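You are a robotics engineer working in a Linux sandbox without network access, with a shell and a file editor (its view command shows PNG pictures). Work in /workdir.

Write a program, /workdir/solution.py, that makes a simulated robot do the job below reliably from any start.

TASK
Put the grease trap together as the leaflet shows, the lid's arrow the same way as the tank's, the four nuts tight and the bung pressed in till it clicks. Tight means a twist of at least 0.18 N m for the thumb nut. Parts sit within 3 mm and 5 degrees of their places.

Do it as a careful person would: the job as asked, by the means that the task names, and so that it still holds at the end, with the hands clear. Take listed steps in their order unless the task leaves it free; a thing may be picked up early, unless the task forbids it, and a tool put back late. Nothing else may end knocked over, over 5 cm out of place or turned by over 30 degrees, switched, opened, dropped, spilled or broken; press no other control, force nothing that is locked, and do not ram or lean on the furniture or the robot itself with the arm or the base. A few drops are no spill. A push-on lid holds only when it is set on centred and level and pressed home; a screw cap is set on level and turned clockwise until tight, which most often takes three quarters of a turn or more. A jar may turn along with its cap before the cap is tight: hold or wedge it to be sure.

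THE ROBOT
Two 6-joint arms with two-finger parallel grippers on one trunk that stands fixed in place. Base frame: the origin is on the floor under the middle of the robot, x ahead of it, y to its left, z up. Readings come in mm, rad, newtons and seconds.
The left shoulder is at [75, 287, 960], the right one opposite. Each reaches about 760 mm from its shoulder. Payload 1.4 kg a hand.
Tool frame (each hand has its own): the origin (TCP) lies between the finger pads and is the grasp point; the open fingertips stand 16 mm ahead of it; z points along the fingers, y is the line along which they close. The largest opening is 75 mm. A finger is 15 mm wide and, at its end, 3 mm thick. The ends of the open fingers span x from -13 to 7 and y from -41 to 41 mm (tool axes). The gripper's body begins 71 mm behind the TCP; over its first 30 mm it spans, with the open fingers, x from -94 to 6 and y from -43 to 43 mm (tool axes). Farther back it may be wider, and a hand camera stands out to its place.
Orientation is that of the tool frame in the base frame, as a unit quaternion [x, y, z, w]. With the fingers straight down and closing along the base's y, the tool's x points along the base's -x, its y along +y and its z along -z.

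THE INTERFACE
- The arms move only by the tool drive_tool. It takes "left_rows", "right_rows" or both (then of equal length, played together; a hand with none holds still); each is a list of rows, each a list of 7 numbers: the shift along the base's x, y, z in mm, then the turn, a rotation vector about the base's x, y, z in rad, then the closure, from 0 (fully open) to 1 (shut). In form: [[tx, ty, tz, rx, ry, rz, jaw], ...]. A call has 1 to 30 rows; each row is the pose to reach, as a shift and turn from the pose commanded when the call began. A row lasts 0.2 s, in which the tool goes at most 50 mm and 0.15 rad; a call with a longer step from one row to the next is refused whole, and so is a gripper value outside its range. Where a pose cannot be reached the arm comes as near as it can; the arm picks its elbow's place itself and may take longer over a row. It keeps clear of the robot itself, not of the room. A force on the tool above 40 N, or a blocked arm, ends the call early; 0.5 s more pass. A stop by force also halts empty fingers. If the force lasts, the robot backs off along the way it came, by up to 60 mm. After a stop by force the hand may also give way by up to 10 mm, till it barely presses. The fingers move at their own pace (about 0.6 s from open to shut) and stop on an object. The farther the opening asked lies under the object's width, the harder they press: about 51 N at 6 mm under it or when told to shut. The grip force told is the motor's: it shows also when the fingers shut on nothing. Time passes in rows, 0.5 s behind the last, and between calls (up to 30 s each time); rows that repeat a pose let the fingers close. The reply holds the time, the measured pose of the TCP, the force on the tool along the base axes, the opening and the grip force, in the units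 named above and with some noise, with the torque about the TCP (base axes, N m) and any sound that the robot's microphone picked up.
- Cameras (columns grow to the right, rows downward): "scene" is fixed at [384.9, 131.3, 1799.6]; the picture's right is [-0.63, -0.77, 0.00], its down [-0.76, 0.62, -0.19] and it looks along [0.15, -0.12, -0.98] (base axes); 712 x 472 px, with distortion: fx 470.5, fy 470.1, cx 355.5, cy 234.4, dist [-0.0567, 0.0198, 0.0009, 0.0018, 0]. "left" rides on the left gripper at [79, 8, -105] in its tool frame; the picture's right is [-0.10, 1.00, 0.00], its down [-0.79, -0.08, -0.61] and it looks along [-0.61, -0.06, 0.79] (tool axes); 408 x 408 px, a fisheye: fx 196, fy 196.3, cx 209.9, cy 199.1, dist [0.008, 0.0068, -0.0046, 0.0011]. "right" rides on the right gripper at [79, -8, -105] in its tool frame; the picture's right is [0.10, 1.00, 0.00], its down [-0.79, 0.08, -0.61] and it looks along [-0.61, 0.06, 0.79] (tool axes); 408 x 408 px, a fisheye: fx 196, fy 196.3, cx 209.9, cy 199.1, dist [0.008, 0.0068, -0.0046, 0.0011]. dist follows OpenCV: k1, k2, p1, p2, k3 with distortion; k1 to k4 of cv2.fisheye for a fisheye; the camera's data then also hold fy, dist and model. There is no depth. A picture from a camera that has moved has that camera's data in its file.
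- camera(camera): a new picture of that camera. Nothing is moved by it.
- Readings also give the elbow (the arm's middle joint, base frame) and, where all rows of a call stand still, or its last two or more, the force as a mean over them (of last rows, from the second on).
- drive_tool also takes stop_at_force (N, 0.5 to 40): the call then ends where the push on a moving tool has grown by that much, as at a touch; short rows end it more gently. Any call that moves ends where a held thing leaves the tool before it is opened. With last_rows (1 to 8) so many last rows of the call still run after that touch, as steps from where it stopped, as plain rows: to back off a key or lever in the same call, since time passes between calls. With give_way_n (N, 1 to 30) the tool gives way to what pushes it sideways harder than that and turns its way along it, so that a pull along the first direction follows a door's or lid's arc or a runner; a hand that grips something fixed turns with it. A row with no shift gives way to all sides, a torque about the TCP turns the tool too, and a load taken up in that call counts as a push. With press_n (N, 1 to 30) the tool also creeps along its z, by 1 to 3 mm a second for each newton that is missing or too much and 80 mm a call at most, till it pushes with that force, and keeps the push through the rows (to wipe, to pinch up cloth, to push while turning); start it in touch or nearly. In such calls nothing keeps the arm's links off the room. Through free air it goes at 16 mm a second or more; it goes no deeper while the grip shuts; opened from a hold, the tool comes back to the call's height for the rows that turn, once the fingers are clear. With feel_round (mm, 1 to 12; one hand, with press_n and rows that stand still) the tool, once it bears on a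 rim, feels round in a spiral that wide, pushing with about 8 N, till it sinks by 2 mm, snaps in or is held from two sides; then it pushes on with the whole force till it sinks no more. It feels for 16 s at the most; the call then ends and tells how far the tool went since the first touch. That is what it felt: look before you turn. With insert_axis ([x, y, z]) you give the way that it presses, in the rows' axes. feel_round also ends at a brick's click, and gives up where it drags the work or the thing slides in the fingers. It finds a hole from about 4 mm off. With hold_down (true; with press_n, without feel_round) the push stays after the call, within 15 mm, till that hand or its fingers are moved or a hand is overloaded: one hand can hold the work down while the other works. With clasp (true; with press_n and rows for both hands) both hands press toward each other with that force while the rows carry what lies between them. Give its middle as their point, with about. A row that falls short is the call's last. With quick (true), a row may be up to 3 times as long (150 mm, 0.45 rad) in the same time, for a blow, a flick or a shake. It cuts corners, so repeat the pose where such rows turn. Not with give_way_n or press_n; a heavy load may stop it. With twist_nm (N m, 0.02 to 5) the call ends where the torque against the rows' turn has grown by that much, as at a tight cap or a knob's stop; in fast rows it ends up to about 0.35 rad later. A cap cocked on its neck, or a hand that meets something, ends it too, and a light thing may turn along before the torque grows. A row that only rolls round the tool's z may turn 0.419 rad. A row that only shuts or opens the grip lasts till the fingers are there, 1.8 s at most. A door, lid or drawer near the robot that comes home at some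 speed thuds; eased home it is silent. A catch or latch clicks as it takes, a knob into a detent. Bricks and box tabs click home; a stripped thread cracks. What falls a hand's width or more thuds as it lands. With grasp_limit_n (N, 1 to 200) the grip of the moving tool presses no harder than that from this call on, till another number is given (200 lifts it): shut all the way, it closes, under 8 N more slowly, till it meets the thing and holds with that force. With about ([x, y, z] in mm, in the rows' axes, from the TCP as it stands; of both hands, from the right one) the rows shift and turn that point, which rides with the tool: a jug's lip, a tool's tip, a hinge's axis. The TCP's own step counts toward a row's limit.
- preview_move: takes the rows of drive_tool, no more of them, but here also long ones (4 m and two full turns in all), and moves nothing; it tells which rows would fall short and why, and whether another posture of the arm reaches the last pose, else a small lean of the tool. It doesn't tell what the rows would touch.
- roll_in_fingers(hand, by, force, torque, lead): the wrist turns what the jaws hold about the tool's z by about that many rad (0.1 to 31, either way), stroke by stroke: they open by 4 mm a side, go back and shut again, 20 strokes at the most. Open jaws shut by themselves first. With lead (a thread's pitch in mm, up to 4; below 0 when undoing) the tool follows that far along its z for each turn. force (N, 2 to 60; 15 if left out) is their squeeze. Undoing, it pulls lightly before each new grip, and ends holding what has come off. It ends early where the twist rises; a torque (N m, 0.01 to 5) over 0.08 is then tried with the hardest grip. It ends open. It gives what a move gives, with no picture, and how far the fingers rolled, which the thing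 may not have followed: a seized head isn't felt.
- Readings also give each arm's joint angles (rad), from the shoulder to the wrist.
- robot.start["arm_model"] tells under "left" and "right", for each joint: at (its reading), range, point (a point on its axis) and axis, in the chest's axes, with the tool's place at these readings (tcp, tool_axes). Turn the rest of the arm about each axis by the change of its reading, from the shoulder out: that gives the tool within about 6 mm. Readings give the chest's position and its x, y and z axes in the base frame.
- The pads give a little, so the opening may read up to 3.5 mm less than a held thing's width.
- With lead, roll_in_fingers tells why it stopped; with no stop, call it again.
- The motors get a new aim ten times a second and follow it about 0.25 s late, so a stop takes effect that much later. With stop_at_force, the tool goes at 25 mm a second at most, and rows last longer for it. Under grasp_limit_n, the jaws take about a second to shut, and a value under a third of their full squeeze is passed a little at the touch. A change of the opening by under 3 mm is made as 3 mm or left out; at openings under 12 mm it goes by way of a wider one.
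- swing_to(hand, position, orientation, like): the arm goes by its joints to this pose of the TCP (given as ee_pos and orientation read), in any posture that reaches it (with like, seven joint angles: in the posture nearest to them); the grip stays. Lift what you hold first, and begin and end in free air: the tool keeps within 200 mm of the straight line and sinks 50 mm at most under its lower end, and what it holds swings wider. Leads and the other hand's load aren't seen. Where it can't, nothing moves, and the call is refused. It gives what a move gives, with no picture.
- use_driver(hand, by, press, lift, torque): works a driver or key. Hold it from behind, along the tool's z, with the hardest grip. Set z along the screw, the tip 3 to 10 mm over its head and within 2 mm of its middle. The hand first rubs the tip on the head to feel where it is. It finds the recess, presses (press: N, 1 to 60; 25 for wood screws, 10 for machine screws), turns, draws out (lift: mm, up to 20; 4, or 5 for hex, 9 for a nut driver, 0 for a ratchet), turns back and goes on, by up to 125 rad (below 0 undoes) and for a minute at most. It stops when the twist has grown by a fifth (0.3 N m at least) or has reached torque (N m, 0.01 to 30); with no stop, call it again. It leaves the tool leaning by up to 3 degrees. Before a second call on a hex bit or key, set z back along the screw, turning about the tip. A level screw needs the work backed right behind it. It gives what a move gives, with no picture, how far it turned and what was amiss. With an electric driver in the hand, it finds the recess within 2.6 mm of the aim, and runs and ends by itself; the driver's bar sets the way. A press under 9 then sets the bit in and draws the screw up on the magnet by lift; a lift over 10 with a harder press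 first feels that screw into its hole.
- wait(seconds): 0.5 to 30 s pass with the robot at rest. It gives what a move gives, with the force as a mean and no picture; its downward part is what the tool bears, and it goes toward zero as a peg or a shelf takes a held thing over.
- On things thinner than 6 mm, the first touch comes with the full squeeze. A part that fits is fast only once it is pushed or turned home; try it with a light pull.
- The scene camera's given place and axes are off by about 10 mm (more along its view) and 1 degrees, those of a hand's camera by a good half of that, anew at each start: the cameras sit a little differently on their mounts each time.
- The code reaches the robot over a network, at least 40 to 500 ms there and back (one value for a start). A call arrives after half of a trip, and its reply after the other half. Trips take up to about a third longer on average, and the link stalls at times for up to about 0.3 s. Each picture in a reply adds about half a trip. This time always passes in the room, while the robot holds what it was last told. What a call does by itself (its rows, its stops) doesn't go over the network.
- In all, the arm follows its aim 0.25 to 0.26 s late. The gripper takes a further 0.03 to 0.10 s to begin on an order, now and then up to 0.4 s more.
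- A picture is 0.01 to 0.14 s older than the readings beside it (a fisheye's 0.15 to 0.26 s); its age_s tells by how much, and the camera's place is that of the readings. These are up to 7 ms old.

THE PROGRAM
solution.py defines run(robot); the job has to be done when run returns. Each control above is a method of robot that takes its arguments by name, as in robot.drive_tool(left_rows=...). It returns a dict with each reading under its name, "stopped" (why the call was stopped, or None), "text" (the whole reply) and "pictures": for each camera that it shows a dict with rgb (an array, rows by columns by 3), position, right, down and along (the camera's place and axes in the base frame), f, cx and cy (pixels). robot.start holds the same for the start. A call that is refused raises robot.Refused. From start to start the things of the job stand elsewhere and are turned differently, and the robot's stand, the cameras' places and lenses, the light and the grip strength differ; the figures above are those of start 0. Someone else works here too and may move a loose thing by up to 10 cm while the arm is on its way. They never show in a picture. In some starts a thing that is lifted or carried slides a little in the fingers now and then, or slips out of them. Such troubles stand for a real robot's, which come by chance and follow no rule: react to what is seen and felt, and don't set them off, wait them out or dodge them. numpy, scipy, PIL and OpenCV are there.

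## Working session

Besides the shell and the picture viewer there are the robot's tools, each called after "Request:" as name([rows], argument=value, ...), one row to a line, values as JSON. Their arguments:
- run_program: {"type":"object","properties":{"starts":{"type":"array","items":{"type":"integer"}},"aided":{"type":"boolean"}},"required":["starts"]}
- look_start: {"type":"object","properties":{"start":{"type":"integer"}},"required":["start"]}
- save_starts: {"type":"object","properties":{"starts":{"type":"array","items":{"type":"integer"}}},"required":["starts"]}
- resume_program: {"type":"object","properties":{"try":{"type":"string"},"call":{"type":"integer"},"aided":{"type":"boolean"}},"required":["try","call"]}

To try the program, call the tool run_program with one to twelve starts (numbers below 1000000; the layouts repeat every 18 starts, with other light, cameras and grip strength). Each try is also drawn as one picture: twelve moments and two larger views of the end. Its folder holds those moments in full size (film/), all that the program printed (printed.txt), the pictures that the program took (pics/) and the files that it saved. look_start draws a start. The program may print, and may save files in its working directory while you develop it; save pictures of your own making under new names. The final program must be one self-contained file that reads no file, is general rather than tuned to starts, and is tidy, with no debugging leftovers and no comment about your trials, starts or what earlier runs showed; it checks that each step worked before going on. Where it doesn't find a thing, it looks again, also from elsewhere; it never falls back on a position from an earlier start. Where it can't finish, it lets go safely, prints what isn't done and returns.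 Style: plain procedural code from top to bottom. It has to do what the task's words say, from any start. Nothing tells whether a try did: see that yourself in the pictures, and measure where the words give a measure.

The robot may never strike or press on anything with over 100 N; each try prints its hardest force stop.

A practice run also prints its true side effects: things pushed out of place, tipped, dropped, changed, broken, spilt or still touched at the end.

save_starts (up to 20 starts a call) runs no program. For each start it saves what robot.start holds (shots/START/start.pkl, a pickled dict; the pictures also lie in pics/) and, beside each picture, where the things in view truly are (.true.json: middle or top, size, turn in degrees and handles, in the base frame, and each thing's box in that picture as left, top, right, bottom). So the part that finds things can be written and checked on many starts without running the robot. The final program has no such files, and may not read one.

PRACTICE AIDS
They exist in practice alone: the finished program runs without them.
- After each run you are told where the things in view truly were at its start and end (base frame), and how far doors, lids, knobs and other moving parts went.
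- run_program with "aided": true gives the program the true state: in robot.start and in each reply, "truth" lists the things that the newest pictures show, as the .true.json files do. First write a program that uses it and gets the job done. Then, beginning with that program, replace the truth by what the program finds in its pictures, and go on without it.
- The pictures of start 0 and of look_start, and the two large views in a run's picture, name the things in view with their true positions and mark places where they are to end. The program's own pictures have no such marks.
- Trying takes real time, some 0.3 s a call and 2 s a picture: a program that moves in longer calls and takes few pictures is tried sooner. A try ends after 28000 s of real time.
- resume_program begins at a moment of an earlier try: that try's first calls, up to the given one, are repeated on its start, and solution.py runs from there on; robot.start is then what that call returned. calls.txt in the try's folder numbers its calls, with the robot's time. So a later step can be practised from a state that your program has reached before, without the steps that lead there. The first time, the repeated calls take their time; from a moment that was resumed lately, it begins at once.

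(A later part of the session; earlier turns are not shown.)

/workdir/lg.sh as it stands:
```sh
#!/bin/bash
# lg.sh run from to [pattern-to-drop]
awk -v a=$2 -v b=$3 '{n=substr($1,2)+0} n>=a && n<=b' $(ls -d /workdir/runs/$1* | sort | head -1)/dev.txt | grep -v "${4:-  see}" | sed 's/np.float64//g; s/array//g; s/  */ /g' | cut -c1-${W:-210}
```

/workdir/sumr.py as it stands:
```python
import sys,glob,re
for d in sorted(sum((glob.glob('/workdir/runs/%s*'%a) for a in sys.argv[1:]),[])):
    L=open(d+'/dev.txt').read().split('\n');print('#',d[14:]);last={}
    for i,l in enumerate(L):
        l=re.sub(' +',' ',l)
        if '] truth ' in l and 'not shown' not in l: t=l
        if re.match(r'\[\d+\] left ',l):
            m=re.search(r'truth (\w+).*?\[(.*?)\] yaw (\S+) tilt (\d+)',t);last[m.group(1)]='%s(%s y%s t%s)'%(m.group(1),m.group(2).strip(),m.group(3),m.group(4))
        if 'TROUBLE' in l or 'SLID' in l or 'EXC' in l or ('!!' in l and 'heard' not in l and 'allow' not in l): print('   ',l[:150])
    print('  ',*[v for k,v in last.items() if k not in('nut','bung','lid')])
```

Request:
run_program(starts=[133,136,138,139,141,142,130,131,134,137,140,143], aided=true)

```text
start 133: the program ran to its end; ended at 1359 s after 783 calls; force stops 0; side effects: none; picture: runs/049_start133/film.png
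truly, at the start (base frame, mm): grease trap tank middle [451.0, 395.0, 818.0], turned -43.0 degrees; perforated screen middle [679.0, 215.0, 797.0], turned -43.0 degrees; arched baffle middle [606.0, 283.0, 798.0], turned -43.0 degrees; low weir middle [643.0, 249.0, 788.0], turned -43.0 degrees; crumb strainer middle [528.0, 163.0, 798.0], turned 47.0 degrees; outlet pipe middle [609.0, 88.0, 792.0], turned -43.0 degrees; trap lid middle [230.0, 543.0, 768.0], turned 47.0 degrees; thumb nut middle [259.0, 372.0, 761.0], turned -43.0 degrees; thumb nut middle [303.0, 332.0, 761.0], turned -43.0 degrees; thumb nut middle [347.0, 291.0, 761.0], turned -43.0 degrees; thumb nut middle [391.0, 250.0, 761.0], turned -43.0 degrees; inspection bung middle [435.0, 209.0, 765.0], turned -43.0 degrees; white parts board middle [422.0, 364.0, 754.0], turned -43.0 degrees
truly, at the end (base frame, mm): grease trap tank middle [450.0, 395.0, 818.0], turned -43.0 degrees; trap lid middle [450.0, 395.0, 881.0], turned -43.0 degrees; thumb nut middle [321.0, 415.0, 880.0], turned 3.0 degrees; thumb nut middle [479.0, 267.0, 880.0], turned -36.0 degrees; thumb nut middle [580.0, 375.0, 880.0], turned -41.0 degrees; thumb nut middle [422.0, 523.0, 880.0], turned -26.0 degrees; inspection bung middle [509.0, 340.0, 877.0], turned -58.0 degrees; white parts board middle [422.0, 364.0, 754.0], turned -43.0 degrees; tart middle [200.0, 741.0, 754.0], turned -168.0 degrees
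nut 4: tightened with 0.54 N m
nut 3: tightened with 0.41 N m
nut 2: tightened with 0.41 N m
nut 1: tightened with 0.50 N m
The grease trap is put together.

start 136: the program ran to its end; ended at 1234 s after 762 calls; force stops 0; side effects: none; picture: runs/049_start136/film.png
truly, at the start (base frame, mm): grease trap tank middle [462.0, 369.0, 818.0], turned -41.0 degrees; perforated screen middle [698.0, 198.0, 797.0], turned -41.0 degrees; arched baffle middle [622.0, 263.0, 798.0], turned -41.0 degrees; low weir middle [660.0, 231.0, 788.0], turned -41.0 degrees; crumb strainer middle [549.0, 140.0, 798.0], turned 49.0 degrees; outlet pipe middle [633.0, 69.0, 792.0], turned -41.0 degrees; trap lid middle [236.0, 508.0, 768.0], turned 49.0 degrees; thumb nut middle [272.0, 339.0, 761.0], turned -41.0 degrees; thumb nut middle [317.0, 300.0, 761.0], turned -41.0 degrees; thumb nut middle [363.0, 261.0, 761.0], turned -41.0 degrees; thumb nut middle [408.0, 222.0, 761.0], turned -41.0 degrees; inspection bung middle [454.0, 182.0, 765.0], turned -41.0 degrees; white parts board middle [435.0, 337.0, 754.0], turned -41.0 degrees
truly, at the end (base frame, mm): grease trap tank middle [462.0, 369.0, 818.0], turned -41.0 degrees; trap lid middle [463.0, 369.0, 881.0], turned -41.0 degrees; thumb nut middle [332.0, 383.0, 880.0], turned -7.0 degrees; thumb nut middle [496.0, 242.0, 880.0], turned 24.0 degrees; thumb nut middle [429.0, 495.0, 880.0], turned -33.0 degrees; thumb nut middle [592.0, 354.0, 880.0], turned -69.0 degrees; inspection bung middle [523.0, 317.0, 877.0], turned -115.0 degrees; white parts board middle [435.0, 337.0, 754.0], turned -41.0 degrees; grease trap leaflet middle [599.0, 611.0, 873.0], turned -38.0 degrees
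nut 3: tightened with 0.41 N m
nut 4: tightened with 0.36 N m
nut 2: tightened with 0.48 N m
nut 1: tightened with 0.40 N m
The grease trap is put together.

start 138: the program ran to its end; ended at 1315 s after 876 calls; force stops 0; side effects: none; picture: runs/049_start138/film.png
truly, at the start (base frame, mm): grease trap tank middle [466.0, 373.0, 818.0], turned -50.0 degrees; perforated screen middle [671.0, 166.0, 797.0], turned -50.0 degrees; arched baffle middle [606.0, 243.0, 798.0], turned -50.0 degrees; low weir middle [638.0, 205.0, 788.0], turned -50.0 degrees; crumb strainer middle [514.0, 133.0, 798.0], turned 40.0 degrees; outlet pipe middle [585.0, 49.0, 792.0], turned -50.0 degrees; trap lid middle [266.0, 547.0, 768.0], turned 40.0 degrees; thumb nut middle [273.0, 375.0, 761.0], turned -50.0 degrees; thumb nut middle [312.0, 329.0, 761.0], turned -50.0 degrees; thumb nut middle [350.0, 283.0, 761.0], turned -50.0 degrees; thumb nut middle [389.0, 237.0, 761.0], turned -50.0 degrees; inspection bung middle [427.0, 191.0, 765.0], turned -50.0 degrees; white parts board middle [434.0, 346.0, 754.0], turned -50.0 degrees; tart middle [200.0, 741.0, 754.0], turned -168.0 degrees
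truly, at the end (base frame, mm): grease trap tank middle [465.0, 373.0, 818.0], turned -50.0 degrees; trap lid middle [465.0, 374.0, 881.0], turned -50.0 degrees; thumb nut middle [339.0, 409.0, 880.0], turned -21.0 degrees; thumb nut middle [478.0, 243.0, 880.0], turned -79.0 degrees; thumb nut middle [591.0, 338.0, 880.0], turned -28.0 degrees; thumb nut middle [453.0, 504.0, 880.0], turned 30.0 degrees; inspection bung middle [517.0, 313.0, 877.0], turned -80.0 degrees; white parts board middle [434.0, 346.0, 754.0], turned -50.0 degrees
nut 4: tightened with 0.33 N m
nut 3: tightened with 0.38 N m
nut 2: tightened with 0.44 N m
nut 1: tightened with 0.43 N m
The grease trap is put together.

start 139: the program ran to its end; ended at 1269 s after 793 calls; force stops 0; side effects: none; picture: runs/049_start139/film.png
truly, at the start (base frame, mm): grease trap tank middle [452.0, 374.0, 818.0], turned -43.0 degrees; perforated screen middle [681.0, 195.0, 797.0], turned -43.0 degrees; arched baffle middle [608.0, 263.0, 798.0], turned -43.0 degrees; low weir middle [644.0, 229.0, 788.0], turned -43.0 degrees; crumb strainer middle [531.0, 142.0, 798.0], turned 47.0 degrees; outlet pipe middle [612.0, 68.0, 792.0], turned -43.0 degrees; trap lid middle [230.0, 520.0, 768.0], turned 47.0 degrees; thumb nut middle [260.0, 350.0, 761.0], turned -43.0 degrees; thumb nut middle [304.0, 310.0, 761.0], turned -43.0 degrees; thumb nut middle [348.0, 269.0, 761.0], turned -43.0 degrees; thumb nut middle [393.0, 228.0, 761.0], turned -43.0 degrees; inspection bung middle [437.0, 188.0, 765.0], turned -43.0 degrees; white parts board middle [423.0, 343.0, 754.0], turned -43.0 degrees
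truly, at the end (base frame, mm): grease trap tank middle [451.0, 374.0, 818.0], turned -43.0 degrees; trap lid middle [451.0, 373.0, 881.0], turned -43.0 degrees; thumb nut middle [322.0, 393.0, 880.0], turned -11.0 degrees; thumb nut middle [481.0, 246.0, 880.0], turned -64.0 degrees; thumb nut middle [422.0, 501.0, 880.0], turned -15.0 degrees; thumb nut middle [581.0, 355.0, 880.0], turned -73.0 degrees; inspection bung middle [510.0, 319.0, 877.0], turned 77.0 degrees; white parts board middle [423.0, 343.0, 754.0], turned -43.0 degrees; tart middle [200.0, 741.0, 754.0], turned -168.0 degrees
nut 3: tightened with 0.41 N m
nut 4: tightened with 0.59 N m
nut 2: tightened with 0.60 N m
nut 1: tightened with 0.49 N m
The grease trap is put together.

start 141: the program ran to its end; ended at 1253 s after 853 calls; force stops 0; side effects: none; picture: runs/049_start141/film.png
truly, at the start (base frame, mm): grease trap tank middle [451.0, 365.0, 818.0], turned -46.0 degrees; perforated screen middle [670.0, 173.0, 797.0], turned -46.0 degrees; arched baffle middle [601.0, 245.0, 798.0], turned -46.0 degrees; low weir middle [636.0, 209.0, 788.0], turned -46.0 degrees; crumb strainer middle [517.0, 129.0, 798.0], turned 44.0 degrees; outlet pipe middle [594.0, 50.0, 792.0], turned -46.0 degrees; trap lid middle [239.0, 524.0, 768.0], turned 44.0 degrees; thumb nut middle [259.0, 352.0, 761.0], turned -46.0 degrees; thumb nut middle [300.0, 309.0, 761.0], turned -46.0 degrees; thumb nut middle [342.0, 266.0, 761.0], turned -46.0 degrees; thumb nut middle [384.0, 223.0, 761.0], turned -46.0 degrees; inspection bung middle [426.0, 180.0, 765.0], turned -46.0 degrees; white parts board middle [421.0, 336.0, 754.0], turned -46.0 degrees
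truly, at the end (base frame, mm): grease trap tank middle [451.0, 365.0, 818.0], turned -46.0 degrees; trap lid middle [451.0, 365.0, 881.0], turned -46.0 degrees; thumb nut middle [323.0, 391.0, 880.0], turned -22.0 degrees; thumb nut middle [473.0, 236.0, 880.0], turned -79.0 degrees; thumb nut middle [579.0, 339.0, 880.0], turned -48.0 degrees; thumb nut middle [429.0, 494.0, 880.0], turned -29.0 degrees; inspection bung middle [507.0, 308.0, 877.0], turned 59.0 degrees; white parts board middle [421.0, 336.0, 754.0], turned -46.0 degrees; tart middle [200.0, 741.0, 754.0], turned -168.0 degrees
screen: the screen does not enter its slot
nut 4: tightened with 0.41 N m
nut 3: tightened with 0.33 N m
nut 2: tightened with 0.47 N m
nut 1: tightened with 0.39 N m
The grease trap is put together.

start 142: the program ran to its end; ended at 1174 s after 758 calls; force stops 0; side effects: none; picture: runs/049_start142/film.png
truly, at the start (base frame, mm): grease trap tank middle [489.0, 391.0, 818.0], turned -48.0 degrees; perforated screen middle [702.0, 193.0, 797.0], turned -48.0 degrees; arched baffle middle [635.0, 267.0, 798.0], turned -48.0 degrees; low weir middle [668.0, 230.0, 788.0], turned -48.0 degrees; crumb strainer middle [547.0, 154.0, 798.0], turned 42.0 degrees; outlet pipe middle [621.0, 72.0, 792.0], turned -48.0 degrees; trap lid middle [281.0, 556.0, 768.0], turned 42.0 degrees; thumb nut middle [296.0, 385.0, 761.0], turned -48.0 degrees; thumb nut middle [336.0, 340.0, 761.0], turned -48.0 degrees; thumb nut middle [377.0, 296.0, 761.0], turned -48.0 degrees; thumb nut middle [417.0, 252.0, 761.0], turned -48.0 degrees; inspection bung middle [458.0, 207.0, 765.0], turned -48.0 degrees; white parts board middle [458.0, 363.0,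 754.0], turned -48.0 degrees; grease trap leaflet middle [620.0, 603.0, 873.0], turned -43.0 degrees
truly, at the end (base frame, mm): grease trap tank middle [488.0, 391.0, 818.0], turned -48.0 degrees; trap lid middle [488.0, 391.0, 881.0], turned -48.0 degrees; thumb nut middle [361.0, 421.0, 880.0], turned -16.0 degrees; thumb nut middle [506.0, 262.0, 880.0], turned -46.0 degrees; thumb nut middle [616.0, 361.0, 880.0], turned -83.0 degrees; thumb nut middle [470.0, 521.0, 880.0], turned -24.0 degrees; inspection bung middle [542.0, 332.0, 877.0], turned -18.0 degrees; white parts board middle [458.0, 363.0, 754.0], turned -48.0 degrees; grease trap leaflet middle [620.0, 603.0, 873.0], turned -43.0 degrees
nut 4: tightened with 0.46 N m
nut 3: tightened with 0.46 N m
nut 2: tightened with 0.44 N m
nut 1: tightened with 0.47 N m
The grease trap is put together.

start 130: the program ran to its end; ended at 1344 s after 784 calls; force stops 0; side effects: none; picture: runs/049_start130/film.png
truly, at the start (base frame, mm): grease trap tank middle [446.0, 362.0, 818.0], turned -46.0 degrees; perforated screen middle [665.0, 171.0, 797.0], turned -46.0 degrees; arched baffle middle [595.0, 243.0, 798.0], turned -46.0 degrees; low weir middle [630.0, 207.0, 788.0], turned -46.0 degrees; crumb strainer middle [511.0, 127.0, 798.0], turned 44.0 degrees; outlet pipe middle [588.0, 48.0, 792.0], turned -46.0 degrees; trap lid middle [233.0, 521.0, 768.0], turned 44.0 degrees; thumb nut middle [253.0, 350.0, 761.0], turned -46.0 degrees; thumb nut middle [295.0, 307.0, 761.0], turned -46.0 degrees; thumb nut middle [337.0, 264.0, 761.0], turned -46.0 degrees; thumb nut middle [378.0, 221.0, 761.0], turned -46.0 degrees; inspection bung middle [420.0, 177.0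, 765.0], turned -46.0 degrees; white parts board middle [415.0, 333.0, 754.0], turned -46.0 degrees; tart middle [200.0, 741.0, 754.0], turned -168.0 degrees
truly, at the end (base frame, mm): grease trap tank middle [445.0, 362.0, 818.0], turned -46.0 degrees; trap lid middle [446.0, 362.0, 881.0], turned -46.0 degrees; thumb nut middle [573.0, 336.0, 880.0], turned 161.0 degrees; thumb nut middle [467.0, 233.0, 880.0], turned -82.0 degrees; thumb nut middle [423.0, 491.0, 880.0], turned -18.0 degrees; thumb nut middle [317.0, 389.0, 880.0], turned -1.0 degrees; inspection bung middle [502.0, 305.0, 877.0], turned 74.0 degrees; white parts board middle [415.0, 333.0, 754.0], turned -46.0 degrees; tart middle [200.0, 741.0, 754.0], turned -168.0 degrees
nut 3: tightened with 0.46 N m
far right nut: the nut 4 has moved
nut 1: tightened with 0.49 N m
nut 2: tightened with 0.48 N m
near left nut: the nut 4 stood too near the tank
nut 4: tightened with 0.50 N m
The grease trap is put together.

start 131: the program ran to its end; ended at 1439 s after 955 calls; force stops 0; side effects: none; picture: runs/049_start131/film.png
truly, at the start (base frame, mm): grease trap tank middle [561.0, -44.0, 818.0], turned -90.0 degrees; perforated screen middle [585.0, -334.0, 797.0], turned -90.0 degrees; arched baffle middle [585.0, -234.0, 798.0], turned -90.0 degrees; low weir middle [585.0, -284.0, 788.0], turned -90.0 degrees; crumb strainer middle [444.0, -259.0, 798.0], turned 0.0 degrees; outlet pipe middle [444.0, -369.0, 792.0], turned -90.0 degrees; trap lid middle [519.0, 218.0, 768.0], turned 0.0 degrees; thumb nut middle [414.0, 81.0, 761.0], turned -90.0 degrees; thumb nut middle [414.0, 21.0, 761.0], turned -90.0 degrees; thumb nut middle [414.0, -39.0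, 761.0], turned -90.0 degrees; thumb nut middle [414.0, -99.0, 761.0], turned -90.0 degrees; inspection bung middle [414.0, -159.0, 765.0], turned -90.0 degrees; white parts board middle [519.0, -44.0, 754.0], turned -90.0 degrees
truly, at the end (base frame, mm): grease trap tank middle [564.0, -43.0, 818.0], turned -87.0 degrees; trap lid middle [565.0, -44.0, 881.0], turned -87.0 degrees; thumb nut middle [632.0, 69.0, 880.0], turned -113.0 degrees; thumb nut middle [644.0, -147.0, 880.0], turned -123.0 degrees; thumb nut middle [485.0, 61.0, 880.0], turned -81.0 degrees; thumb nut middle [496.0, -155.0, 880.0], turned -146.0 degrees; inspection bung middle [570.0, -124.0, 877.0], turned -87.0 degrees
nut 1: tightened with 0.47 N m
nut 2: tightened with 0.50 N m
nut 4: tightened with 0.35 N m
nut 3: tightened with 0.42 N m
The grease trap is put together.

start 134: the program ran to its end; ended at 1299 s after 851 calls; force stops 0; side effects: none; picture: runs/049_start134/film.png
truly, at the start (base frame, mm): grease trap tank middle [491.0, 412.0, 818.0], turned -50.0 degrees; perforated screen middle [698.0, 207.0, 797.0], turned -50.0 degrees; arched baffle middle [633.0, 283.0, 798.0], turned -50.0 degrees; low weir middle [665.0, 245.0, 788.0], turned -50.0 degrees; crumb strainer middle [542.0, 173.0, 798.0], turned 40.0 degrees; outlet pipe middle [613.0, 89.0, 792.0], turned -50.0 degrees; trap lid middle [289.0, 584.0, 768.0], turned 40.0 degrees; thumb nut middle [298.0, 412.0, 761.0], turned -50.0 degrees; thumb nut middle [337.0, 366.0, 761.0], turned -50.0 degrees; thumb nut middle [376.0, 321.0, 761.0], turned -50.0 degrees; thumb nut middle [415.0, 275.0, 761.0], turned -50.0 degrees; inspection bung middle [454.0, 229.0, 765.0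], turned -50.0 degrees; white parts board middle [459.0, 385.0, 754.0], turned -50.0 degrees
truly, at the end (base frame, mm): grease trap tank middle [491.0, 412.0, 818.0], turned -50.0 degrees; trap lid middle [491.0, 412.0, 881.0], turned -50.0 degrees; thumb nut middle [365.0, 446.0, 880.0], turned -21.0 degrees; thumb nut middle [504.0, 282.0, 880.0], turned -50.0 degrees; thumb nut middle [617.0, 377.0, 880.0], turned -147.0 degrees; thumb nut middle [478.0, 542.0, 880.0], turned -68.0 degrees; inspection bung middle [543.0, 351.0, 877.0], turned -5.0 degrees; white parts board middle [459.0, 385.0, 754.0], turned -50.0 degrees
nut 4: tightened with 0.50 N m
far right nut: the nut 3 has moved
far right nut: the nut 3 has moved
nut 3: tightened with 0.54 N m
nut 2: tightened with 0.44 N m
nut 1: tightened with 0.59 N m
The grease trap is put together.

start 137: the program ran to its end; ended at 1711 s after 869 calls; force stops 0; side effects: none; picture: runs/049_start137/film.png
truly, at the start (base frame, mm): grease trap tank middle [445.0, -15.0, 818.0], turned -87.0 degrees; perforated screen middle [486.0, -303.0, 797.0], turned -87.0 degrees; arched baffle middle [480.0, -203.0, 798.0], turned -87.0 degrees; low weir middle [483.0, -253.0, 788.0], turned -87.0 degrees; crumb strainer middle [341.0, -237.0, 798.0], turned 3.0 degrees; outlet pipe middle [347.0, -346.0, 792.0], turned -87.0 degrees; trap lid middle [388.0, 244.0, 768.0], turned 3.0 degrees; thumb nut middle [291.0, 101.0, 761.0], turned -87.0 degrees; thumb nut middle [295.0, 41.0, 761.0], turned -87.0 degrees; thumb nut middle [298.0, -19.0, 761.0], turned -87.0 degrees; thumb nut middle [302.0, -79.0, 761.0], turned -87.0 degrees; inspection bung middle [305.0, -138.0, 765.0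], turned -87.0 degrees; white parts board middle [403.0, -18.0, 754.0], turned -87.0 degrees
truly, at the end (base frame, mm): grease trap tank middle [445.0, -15.0, 818.0], turned -87.0 degrees; trap lid middle [446.0, -15.0, 881.0], turned -87.0 degrees; thumb nut middle [525.0, -119.0, 880.0], turned -171.0 degrees; thumb nut middle [365.0, 89.0, 880.0], turned -64.0 degrees; thumb nut middle [377.0, -127.0, 880.0], turned 179.0 degrees; inspection bung middle [450.0, -95.0, 877.0], turned -71.0 degrees; tart middle [516.0, 433.0, 754.0], turned 147.0 degrees; tart middle [516.0, 516.0, 754.0], turned 90.0 degrees; tart middle [600.0, 433.0, 754.0], turned -99.0 degrees; baking tray middle [600.0, 474.0, 744.0], turned 90.0 degrees; tart middle [600.0, 516.0, 754.0], turned -156.0 degrees; pizza box left front ear middle [481.0, 664.0, 741.0], turned to -0.0 degrees (shut 90.0, open 0.0)
truly, parts that move: pizza box left front ear turns from 90 (shut) to 0 (open) degrees: -0 at the start, -0 to -0 on the way, -0 at the end
lid: the lid does not go over the studs
lid: the lid does not go over the studs
lid: the lid does not go over the studs
lid: the lid does not go over the studs
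lid: the left arm was stopped: stopped in row 24 (left hand): the held thing left the tool; the commanded pose is now the measured one
nut 4: tightened with 0.33 N m
nut 1: tightened with 0.55 N m
nut 3: tightened with 0.45 N m
nut 2: tightened with 0.43 N m
The grease trap is put together.

start 140: the program ran to its end; ended at 1362 s after 879 calls; force stops 0; side effects: none; picture: runs/049_start140/film.png
truly, at the start (base frame, mm): grease trap tank middle [472.0, 393.0, 818.0], turned -37.0 degrees; perforated screen middle [719.0, 240.0, 797.0], turned -37.0 degrees; arched baffle middle [638.0, 299.0, 798.0], turned -37.0 degrees; low weir middle [679.0, 270.0, 788.0], turned -37.0 degrees; crumb strainer middle [575.0, 171.0, 798.0], turned 53.0 degrees; outlet pipe middle [663.0, 106.0, 792.0], turned -37.0 degrees; trap lid middle [236.0, 516.0, 768.0], turned 53.0 degrees; thumb nut middle [284.0, 350.0, 761.0], turned -37.0 degrees; thumb nut middle [332.0, 314.0, 761.0], turned -37.0 degrees; thumb nut middle [380.0, 278.0, 761.0], turned -37.0 degrees; thumb nut middle [428.0, 242.0, 761.0], turned -37.0 degrees; inspection bung middle [476.0, 207.0, 765.0], turned -37.0 degrees; white parts board middle [447.0, 360.0, 754.0], turned -37.0 degrees; tart middle [200.0, 741.0, 754.0], turned -168.0 degrees; grease trap leaflet middle [646.0, 622.0, 873.0], turned -40.0 degrees
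truly, at the end (base frame, mm): grease trap tank middle [471.0, 393.0, 818.0], turned -37.0 degrees; trap lid middle [472.0, 393.0, 881.0], turned -37.0 degrees; thumb nut middle [340.0, 398.0, 880.0], turned -27.0 degrees; thumb nut middle [513.0, 269.0, 880.0], turned -55.0 degrees; thumb nut middle [602.0, 388.0, 880.0], turned -64.0 degrees; thumb nut middle [429.0, 517.0, 880.0], turned -23.0 degrees; inspection bung middle [536.0, 345.0, 877.0], turned -7.0 degrees; white parts board middle [446.0, 360.0, 754.0], turned -37.0 degrees; tart middle [200.0, 741.0, 754.0], turned -168.0 degrees
screen: the screen does not enter its slot
screen: the screen does not enter its slot
nut 4: tightened with 0.45 N m
nut 3: tightened with 0.39 N m
nut 2: tightened with 0.43 N m
nut 1: tightened with 0.48 N m
The grease trap is put together.

start 143: the program ran to its end; ended at 1252 s after 776 calls; force stops 0; side effects: none; picture: runs/049_start143/film.png
truly, at the start (base frame, mm): grease trap tank middle [450.0, 365.0, 818.0], turned -42.0 degrees; perforated screen middle [682.0, 190.0, 797.0], turned -42.0 degrees; arched baffle middle [608.0, 256.0, 798.0], turned -42.0 degrees; low weir middle [645.0, 223.0, 788.0], turned -42.0 degrees; crumb strainer middle [533.0, 134.0, 798.0], turned 48.0 degrees; outlet pipe middle [615.0, 61.0, 792.0], turned -42.0 degrees; trap lid middle [226.0, 507.0, 768.0], turned 48.0 degrees; thumb nut middle [259.0, 338.0, 761.0], turned -42.0 degrees; thumb nut middle [303.0, 298.0, 761.0], turned -42.0 degrees; thumb nut middle [348.0, 258.0, 761.0], turned -42.0 degrees; thumb nut middle [393.0, 218.0, 761.0], turned -42.0 degrees; inspection bung middle [438.0, 178.0, 765.0], turned -42.0 degrees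; white parts board middle [422.0, 333.0, 754.0], turned -42.0 degrees
truly, at the end (base frame, mm): grease trap tank middle [450.0, 364.0, 818.0], turned -42.0 degrees; trap lid middle [448.0, 364.0, 881.0], turned -42.0 degrees; thumb nut middle [320.0, 381.0, 880.0], turned 1.0 degrees; thumb nut middle [481.0, 237.0, 880.0], turned -118.0 degrees; thumb nut middle [579.0, 348.0, 880.0], turned -45.0 degrees; thumb nut middle [418.0, 492.0, 880.0], turned 1.0 degrees; inspection bung middle [508.0, 311.0, 877.0], turned 94.0 degrees; white parts board middle [422.0, 333.0, 754.0], turned -42.0 degrees; tart middle [200.0, 741.0, 754.0], turned -168.0 degrees
nut 4: tightened with 0.62 N m
nut 3: tightened with 0.45 N m
nut 2: tightened with 0.54 N m
nut 1: tightened with 0.41 N m
The grease trap is put together.
```

```bash
cd /workdir; python3 sumr.py 049 | cut -c1-260; python3 s57.py 049 | awk '{print $1,$2,$3,$5,$(NF-3),$(NF-2),$NF}' | column -c 200
```

```text
# 049_start130
    [372] TROUBLE far right nut the nut 4 has moved
    [627] TROUBLE near left nut the nut 4 stood too near the tank
   screen(-35.3 -0.6 18. y0.00 t0) baffle(9.9 0.2 18. y0.00 t0) weir(55.8 1.7 18. y0.00 t0) strainer(-72.1 -2.7 18. y179.00 t0) pipe(84.1 0.8 18. y-16.00 t0)
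# 049_start131
   screen(-36.1 -0.9 18. y0.00 t0) baffle(9.7 1.9 18. y0.00 t0) weir(54.3 -0.2 18. y1.00 t0) strainer(-73. -0.6 18. y0.00 t0) pipe(83.4 1.3 18. y-30.00 t0)
# 049_start133
    [27] SLID [ 0.3 0.2 -5.2 0.1 -0.1 0.1]
    [102] SLID [-0.3 -0.8 -5.5 -0.5 0.1 0.2]
    [137] SLID [ 1.1 -0. -2.7 -0. -1.1 0. ]
    [196] SLID [ 0.7 0.4 -2.5 0.2 -0.4 -0. ]
   screen(-35.4 -0.2 18. y0.00 t0) baffle(9.8 -1.8 18. y0.00 t0) weir(55.9 0.2 18. y0.00 t0) strainer(-72.2 -0.3 18. y180.00 t0) pipe(84.2 0.6 18. y-15.00 t0)
# 049_start134
    [30] SLID [ 0.1 0.6 -4.2 0.4 0.1 -0.1]
    [359] TROUBLE far right nut the nut 3 has moved
    [363] TROUBLE far right nut the nut 3 has moved
   screen(-34.1 -0.1 18. y0.00 t0) baffle(10. -0.5 18. y1.00 t0) weir(55.3 0.6 18. y0.00 t0) strainer(-70.9 -0.5 18. y180.00 t0) pipe(83.7 0.2 18. y-30.00 t0)
# 049_start136
    [144] SLID [-0. -0.3 1.9 -0.2 -0.6 -0.4]
    [182] SLID [ 0.3 0.2 -2.7 0.1 -0.1 0.1]
   screen(-34.8 -1.1 18. y0.00 t0) baffle(9.9 -0.7 18. y1.00 t0) weir(55.3 0.4 18. y0.00 t0) strainer(-73.8 -0.5 18. y182.00 t0) pipe(84.4 0.5 18. y-15.00 t0)
# 049_start137
    [244] TROUBLE lid the lid does not go over the studs
    [269] TROUBLE lid the lid does not go over the studs
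    [313] TROUBLE lid the lid does not go over the studs
    [336] TROUBLE lid the lid does not go over the studs
    [338] !! stopped in row 24 (left hand): the held thing left the tool; the commanded pose is now the measured one
    [338] TROUBLE lid the left arm was stopped: stopped in row 24 (left hand): the held thing left the tool; the commanded pose is now the measured one
    [362] SLID [-0.4 -0.2 -4.4 -0. 1.3 -0.2]
   screen(-35.1 -1.2 18. y0.00 t0) baffle(10. 0.5 18. y1.00 t0) weir(55.1 1.1 18. y1.00 t0) strainer(-71.1 -0.3 18. y-1.00 t0) pipe(84.1 0.6 18. y105.00 t0)
# 049_start138
   screen(-35.5 -0.3 18. y0.00 t0) baffle(9.9 0.9 18. y0.00 t0) weir(55.3 0.6 18. y0.00 t0) strainer(-73.1 -0. 18. y179.00 t0) pipe(83.7 0.2 18. y-30.00 t0)
# 049_start139
   screen(-34.7 -0.9 18. y0.00 t0) baffle(9.9 -0.3 18. y0.00 t0) weir(54.4 -1.2 18. y0.00 t0) strainer(-72.9 -1. 18. y180.00 t0) pipe(84.2 0.6 18. y0.00 t0)
# 049_start140
    [57] TROUBLE screen the screen does not enter its slot
    [61] SLID [-0. 6. 10.5 4.2 -0.2 0.1]
    [76] TROUBLE screen the screen does not enter its slot
   screen(-35.2 -1.5 18. y0.00 t0) baffle(10. 0. 18. y1.00 t0) weir(54.4 0.9 18. y0.00 t0) strainer(-72.4 -2. 18. y180.00 t0) pipe(83.6 0.4 18. y30.00 t0)
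# 049_start141
    [17] SLID [ 0.2 0.4 -4.6 0.4 -0.1 0.2]
    [28] TROUBLE screen the screen does not enter its slot
    [72] SLID [-0. -0.2 -3.5 -0.1 0.2 0.1]
   screen(-35.4 0.8 18. y0.00 t0) baffle(10.6 -0.5 18. y0.00 t0) weir(55.9 0.3 18. y0.00 t0) strainer(-73.6 0.1 18. y180.00 t0) pipe(84.9 0.1 18. y-15.00 t0)
# 049_start142
   screen(-35.4 -0.4 18. y0.00 t0) baffle(9.9 0.5 18. y1.00 t0) weir(54.5 0.7 18. y0.00 t0) strainer(-72.9 -0.3 18. y181.00 t0) pipe(83.5 0.1 18. y-30.00 t0)
# 049_start143
    [155] SLID [ 1.1 -0.1 -5.7 -0.1 -0.4 -0.3]
   screen(-35.5 -1. 18. y0.00 t0) baffle(9.9 -0.5 18. y0.00 t0) weir(55.2 -0.1 18. y1.00 t0) strainer(-73.7 -1.8 18. y180.00 t0) pipe(85. -0.2 18. y0.00 t0)bash: column: command not found
```

View /workdir/runs/049_start137/film.png

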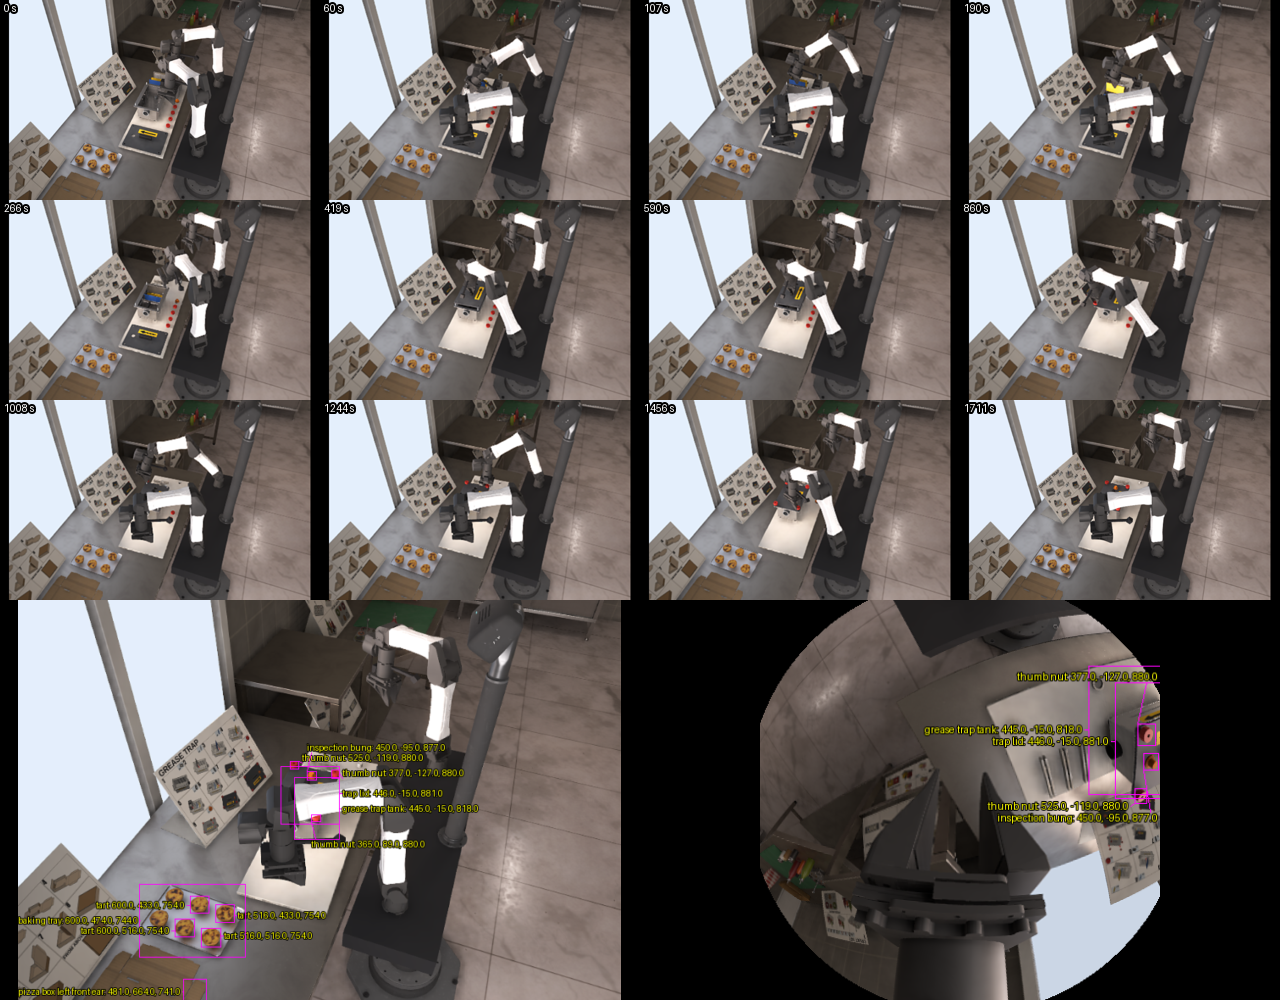

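```bash
cd /workdir && cat lq.sh; ./lq.sh 049_start137 196 372 | cut -c1-200 | head -150
```

```text
#!/bin/bash
# lq.sh run from to : compact log
./lg.sh $1 $2 $3 "  see\|  load\|^ \|^$\|^<\|^During\|^Trace\|^SystemExit${4:+\\|$4}" | sed 's/ F \[.*open/ open/; s/ lag \[.*//; s/\.00//g' | cut -c1-${W:-150}
[196] truth pipe [85.1 -0.5 42. ] yaw 105 tilt 1 | belief [84.5 -1. 42.5] yaw -0.2 tilt 0.2
[199] truth pipe [84.1 -0.4 43. ] yaw 105 tilt 0 | belief [84. -0.5 43.9] yaw 0.2 tilt 0.2
[201] truth pipe [84.1 0.6 29. ] yaw 105 tilt 1 | belief [83.8 0. 29.5] yaw -0.0 tilt 0.0
[204] truth pipe [84.1 0.6 18. ] yaw 105 tilt 1 | belief [83.5 0.1 18.4] yaw 0.4 tilt 0.2
[207] truth pipe [84.1 0.6 18. ] yaw 105 tilt 0 | belief [84.5 -0.2 19.9] yaw 0.4 tilt 0.9
[207] left True [0.2 1.9 0.9]
[207] == done pipe t=360 real=431
[207] far 0 496.94
[207] plan lid 13.14 left lean 0.0 [-12.5 0. 16. ] 25 take reach/room 118 8.70 short 0 leave reach/room [41, 29] 15.30
[214] truth lid [-261.6 -43.4 0. ] yaw 90 tilt 0 | belief [-263.3 -43. -0.1] yaw 90.2 tilt 0.2
[216] closing in [-1. -0.3 1. 0.2 -0. -0.1] open 34.60 grip 0.10
[220] closing in [-0.6 -0.1 0.8 0.2 0.2 -0.1] open 34.60 grip 0
[220] closed in [-0.6 -0.1 0.8 0.2 0.2 -0.1]
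[220] == round lid t=382 real=446
[221] shut open 15.70 grip 56
[222] lifted 0 27.36 [-2.7 -1.5 -0.2 0.2 -0.4 0. ] open 15.70 grip 56.20
[224] truth lid [-258.7 -45.5 39. ] yaw 90 tilt 0 | belief [-260.6 -45.8 38.9] yaw 89.9 tilt 0.7
[224] == took lid t=387 real=453
[227] truth lid [ 2.5 -66.2 148. ] yaw 0 tilt 0 | belief [ 2.4 -67.4 148.4] yaw -0.2 tilt 0.2
[230] truth lid [ 2.1 1.9 145. ] yaw 0 tilt 3 | belief [ -3.1 1.5 144.5] yaw -0.1 tilt 3.0
[234] depths [ -3.5 -8.4 -16. -11.1] [ 1. -1.6 141.8] tilt [-1.3 3. ]
[236] truth lid [ 6.1 2.7 141. ] yaw 0 tilt 4 | belief [ -2.6 4.1 138.1] yaw -0.1 tilt 3.2
[236] depths [ 0.2 -5.2 -12.5 -7.1] [ -2.2 3.3 138.1] tilt [-1.4 2.8]
[238] truth lid [ 8.9 -1.5 141. ] yaw 0 tilt 4 | belief [ -1.9 0.4 138.4] yaw -0.2 tilt 3.2
[238] depths [ -0.3 -5.2 -12.6 -7.7] [ -1.6 -0.4 138.5] tilt [-1.3 2.9]
[240] truth lid [ 11. 0.4 142. ] yaw 0 tilt 4 | belief [ 1.3 3.4 140.5] yaw 0.0 tilt 3.3
[240] depths [ -1.1 -9.8 -15.9 -7.2] [ 1.9 2.7 140.5] tilt [-2.3 2.4]
[242] truth lid [ 12. -0.6 141. ] yaw 0 tilt 4 | belief [ 1.9 2.2 139. ] yaw -0.1 tilt 3.1
[242] depths [ -0.6 -6.8 -13.5 -7.3] [ 2.3 1.5 139. ] tilt [-1.6 2.6]
[244] truth lid [ 10. -0.5 142. ] yaw 0 tilt 4 | belief [ -2.4 1.7 139.5] yaw -0.1 tilt 3.7
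[244] TROUBLE lid the lid does not go over the studs
[244] == trouble lid t=441 real=511
[245] far 0 500.83
[245] holds 1.18 8.48 8.40
[248] truth lid [ 12.4 -69.7 149. ] yaw 0 tilt 1 | belief [ 7.2 -71.7 151. ] yaw -0.9 tilt 1.4
[251] truth lid [ 6.1 2.7 146. ] yaw 0 tilt 3 | belief [ -3.2 1.6 145.7] yaw -0.3 tilt 3.1
[255] depths [ -3.7 -9.8 -17.4 -11.4] [ 0.4 -2. 142.6] tilt [-1.6 3. ]
[257] truth lid [ 9.1 2.5 138. ] yaw 0 tilt 3 | belief [ -1.9 1.3 137.8] yaw -0.2 tilt 3.3
[257] depths [ 0.7 -4.8 -12.4 -6.8] [ -1.5 0.5 137.8] tilt [-1.5 2.9]
[259] truth lid [ 16. 0.2 134. ] yaw 0 tilt 5 | belief [ 6.1 -1.8 134.3] yaw -0.4 tilt 4.9
[259] depths [ 8. -2.1 -12.7 -2.6] [ 6.9 -2.9 134.3] tilt [-2.6 4.1]
[261] truth lid [ 16.1 2.2 135. ] yaw 0 tilt 5 | belief [ 5.5 0.5 134.9] yaw -0.8 tilt 4.8
[261] depths [ 7.1 -2.4 -13. -3.5] [ 6.2 -0.7 135. ] tilt [-2.5 4.2]
[263] truth lid [ 16. 0.2 134. ] yaw 0 tilt 5 | belief [ 5.6 -1.2 134.4] yaw -0.7 tilt 4.9
[263] depths [ 8. -2.9 -13. -2.1] [ 6.4 -2.3 134.5] tilt [-2.8 4. ]
[265] truth lid [ 16.1 1.2 135. ] yaw 0 tilt 5 | belief [ 6. -0.7 134.8] yaw -0.6 tilt 4.7
[265] depths [ 6.8 -2.2 -12.6 -3.6] [ 6.6 -1.8 134.9] tilt [-2.4 4. ]
[267] truth lid [ 16.1 1.2 134. ] yaw 0 tilt 4 | belief [ 5.7 -1.1 134.2] yaw -0.8 tilt 4.7
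[267] depths [ 7.6 -2. -12.2 -2.6] [ 6.4 -2.2 134.3] tilt [-2.5 4. ]
[269] truth lid [ 16.1 1.2 135. ] yaw 0 tilt 5 | belief [ 5.2 -0.2 134.3] yaw -0.8 tilt 5.0
[269] TROUBLE lid the lid does not go over the studs
[269] == trouble lid t=507 real=575
[270] far 0 502.32
[276] plan lid 13.25 left lean 0.0 [-12.5 0. 16. ] 25 take reach/room 121 8.30 short 0 leave reach/room [36, 24] 15.30
[281] truth lid [-266.6 -42.1 0. ] yaw 90 tilt 0 | belief [-268.9 -41.7 0.2] yaw 89.9 tilt 0.1
[283] closing in [ 1.1 -0. -0. -0.2 0.3 -0.1] open 33.70 grip 0.10
[283] closed in [ 1.1 -0. -0. -0.2 0.3 -0.1]
[283] == round lid t=531 real=591
[284] shut open 15.70 grip 56.60
[285] lifted 0 26.87 [-2.1 0.1 0.1 0.1 -0.3 -0.1] open 15.70 grip 56.20
[287] truth lid [-266.7 -44.1 39. ] yaw 90 tilt 0 | belief [-269.4 -44.9 38.9] yaw 89.9 tilt 0.6
[287] == took lid t=536 real=595
[290] truth lid [ 4.6 -64.3 148. ] yaw 0 tilt 1 | belief [ 0.3 -66.5 150.1] yaw -0.2 tilt 0.7
[293] truth lid [ 6.2 3.7 146. ] yaw 0 tilt 3 | belief [ -3.5 2.2 144.1] yaw -0.0 tilt 3.0
[297] depths [ -4.3 -10.7 -18.2 -11.8] [ -0.3 -0.8 143.2] tilt [-1.7 2.9]
[299] truth lid [ 8.2 3.6 139. ] yaw 1 tilt 3 | belief [ -2.6 3. 138. ] yaw 0.1 tilt 3.0
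[299] depths [ 0.2 -5.5 -12.2 -6.6] [ -2.2 2.3 138. ] tilt [-1.5 2.6]
[301] truth lid [ 12.3 6.4 140. ] yaw 1 tilt 4 | belief [ -1. 5.5 138.6] yaw 0.1 tilt 3.3
[301] depths [ 0.4 -6.6 -13.7 -6.7] [ -0.5 4.8 138.7] tilt [-1.9 2.8]
[303] truth lid [ 16. -0.8 134. ] yaw 0 tilt 5 | belief [ 2.4 -0.8 133.2] yaw -0.3 tilt 5.0
[303] depths [ 8.6 0.3 -11.2 -2.8] [ 3. -2.1 133.3] tilt [-2.2 4.4]
[305] truth lid [ 16. 0.2 134. ] yaw 0 tilt 5 | belief [ 4.2 -1.5 132.9] yaw -0.7 tilt 4.6
[305] depths [ 8.3 0.3 -10.3 -2.3] [ 4.8 -2.6 133. ] tilt [-2.1 4.1]
[307] truth lid [ 16. 0.2 134. ] yaw 0 tilt 5 | belief [ 2.5 -1.2 133.1] yaw -0.2 tilt 4.7
[307] depths [ 8. 0.5 -10.4 -2.8] [ 3.1 -2.3 133.2] tilt [-2. 4.2]
[309] truth lid [ 16.1 1.2 134. ] yaw 0 tilt 5 | belief [ 1.9 2.2 133.6] yaw -0.1 tilt 4.4
[309] depths [ 7.1 -0.2 -10.4 -3.1] [ 2.5 1.1 133.6] tilt [-1.9 4. ]
[311] truth lid [ 16.1 1.2 134. ] yaw 0 tilt 5 | belief [ 2.2 0.7 133.1] yaw -0.1 tilt 4.4
[311] depths [ 7.7 0.3 -10. -2.5] [ 2.7 -0.4 133.1] tilt [-2. 4.]
[313] truth lid [ 16. 0.2 134. ] yaw 0 tilt 5 | belief [ 2.2 -0. 132.5] yaw -0.2 tilt 4.7
[313] TROUBLE lid the lid does not go over the studs
[313] == trouble lid t=612 real=674
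[314] far 0 502.22
[314] holds 0.53 8.50 8.44
[317] truth lid [ 13.6 -65.8 146. ] yaw 0 tilt 0 | belief [ 5. -68.6 148.1] yaw -0.8 tilt 1.0
[320] truth lid [ 10.2 3.5 146. ] yaw 1 tilt 3 | belief [ -3.2 1.7 144.7] yaw -0.2 tilt 3.0
[324] depths [ -3.4 -9.9 -18.2 -11.6] [ -1.1 0.5 142.8] tilt [-1.7 3.2]
[326] truth lid [ 17. 0.1 134. ] yaw 1 tilt 4 | belief [ 2.4 -0.9 134.2] yaw 0.0 tilt 4.8
[326] depths [ 7.6 -1.2 -12. -3.2] [ 3.1 -2.1 134.2] tilt [-2.3 4.2]
[328] truth lid [ 16.1 1.2 135. ] yaw 0 tilt 4 | belief [ 2.4 -1.3 134.4] yaw -0.3 tilt 4.6
[328] depths [ 6.9 -1.1 -11.7 -3.8] [ 3. -2.4 134.4] tilt [-2.1 4.2]
[330] truth lid [ 16.1 2.2 134. ] yaw 0 tilt 4 | belief [ 2. 0. 133.8] yaw -0.4 tilt 4.6
[330] depths [ 7.5 -0.5 -11.1 -3.2] [ 2.6 -1.1 133.8] tilt [-2.1 4.1]
[332] truth lid [ 16.2 4.2 135. ] yaw 0 tilt 4 | belief [ 2.3 2.3 134.4] yaw -0.3 tilt 4.3
[332] depths [ 6. -0.8 -10.9 -4.1] [ 2.8 1.2 134.4] tilt [-1.8 3.9]
[334] truth lid [ 16.2 3.2 135. ] yaw 0 tilt 4 | belief [ 2.1 1.8 134.5] yaw -0.2 tilt 4.5
[334] depths [ 6.3 -0.8 -11.5 -4.4] [ 2.6 0.7 134.6] tilt [-1.9 4.1]
[336] truth lid [ 16.3 5.2 134. ] yaw 1 tilt 4 | belief [ 2.3 3.5 133.8] yaw 0.1 tilt 4.0
[336] TROUBLE lid the lid does not go over the studs
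[336] == trouble lid t=670 real=733
[337] far 0 503.79
[338] !! heard: thud
[338] !! stopped in row 24 (left hand): the held thing left the tool; the commanded pose is now the measured one
[338] TROUBLE lid the left arm was stopped: stopped in row 24 (left hand): the held thing left the tool; the commanded pose is now the measured one
[338] == trouble lid t=679 real=738
[342] guess tank [444.8 3.5 756. ] -84.93 297 0.80 51.69
[342] guess tank [444.8 29.5 756. ] -86.90 311 0.67 23.92
[342] guess tank [424.8 1.5 756. ] -86.90 254 0.78 26.94
[342] guess tank [436.8 101.5 756. ] -84.93 380 0.51 5.04
[342] guess tank [504.8 47.5 756. ] 3.63 265 0.57 11.88
[342] guess tank [440.8 53.5 756. ] -86.90 348 0.57 14.87
[342] far 0 497.47
[342] plan lid 13.23 left lean 0.0 [-12.5 0. 16. ] 25 take reach/room 124 8.30 short 0 leave reach/room [43, 31] 15.30
[348] truth lid [-257.5 -41.6 0. ] yaw 90 tilt 0 | belief [-258.4 -40.6 1.5] yaw 89.7 tilt 0.4
[350] closing in [-1. 1.2 -0.1 0. 0.2 -0. ] open 34 grip 0.10
[355] closing in [-0.1 0.3 0.9 0.4 0.4 -0.1] open 34 grip 0
[355] closed in [-0.1 0.3 0.9 0.4 0.4 -0.1]
[355] == round lid t=703 real=752
[356] shut open 15.70 grip 56.20
[357] lifted 0 27.49 [-2.3 -1.7 -0.5 0.2 -0.3 0.1] open 15.70 grip 56.30
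[359] truth lid [-255.5 -41.7 41. ] yaw 90 tilt 1 | belief [-255.9 -41.7 42.4] yaw 89.5 tilt 0.9
[359] == took lid t=708 real=757
[362] SLID [-0.4 -0.2 -4.4 -0. 1.3 -0.2]
[362] holds 3.49 8.47 8.55
[362] truth lid [ 1.6 -65.2 143. ] yaw 0 tilt 1 | belief [ 1.5 -65.9 144.9] yaw -0.3 tilt 0.7
[365] truth lid [ 2.2 2.9 146. ] yaw 0 tilt 3 | belief [ -3. 2.3 145. ] yaw -0.2 tilt 2.9
[369] depths [ -4.6 -10.9 -19.2 -12.9] [ 0.9 -1.5 143.9] tilt [-1.7 3.2]
[371] truth lid [ 1.1 0.9 133. ] yaw 1 tilt 4 | belief [ -4.2 0.5 131.7] yaw 0.3 tilt 4.0
[371] depths [ 7.3 3.2 -6.8 -2.7] [ -3.9 -0.5 131.8] tilt [-1.1 3.9]
```

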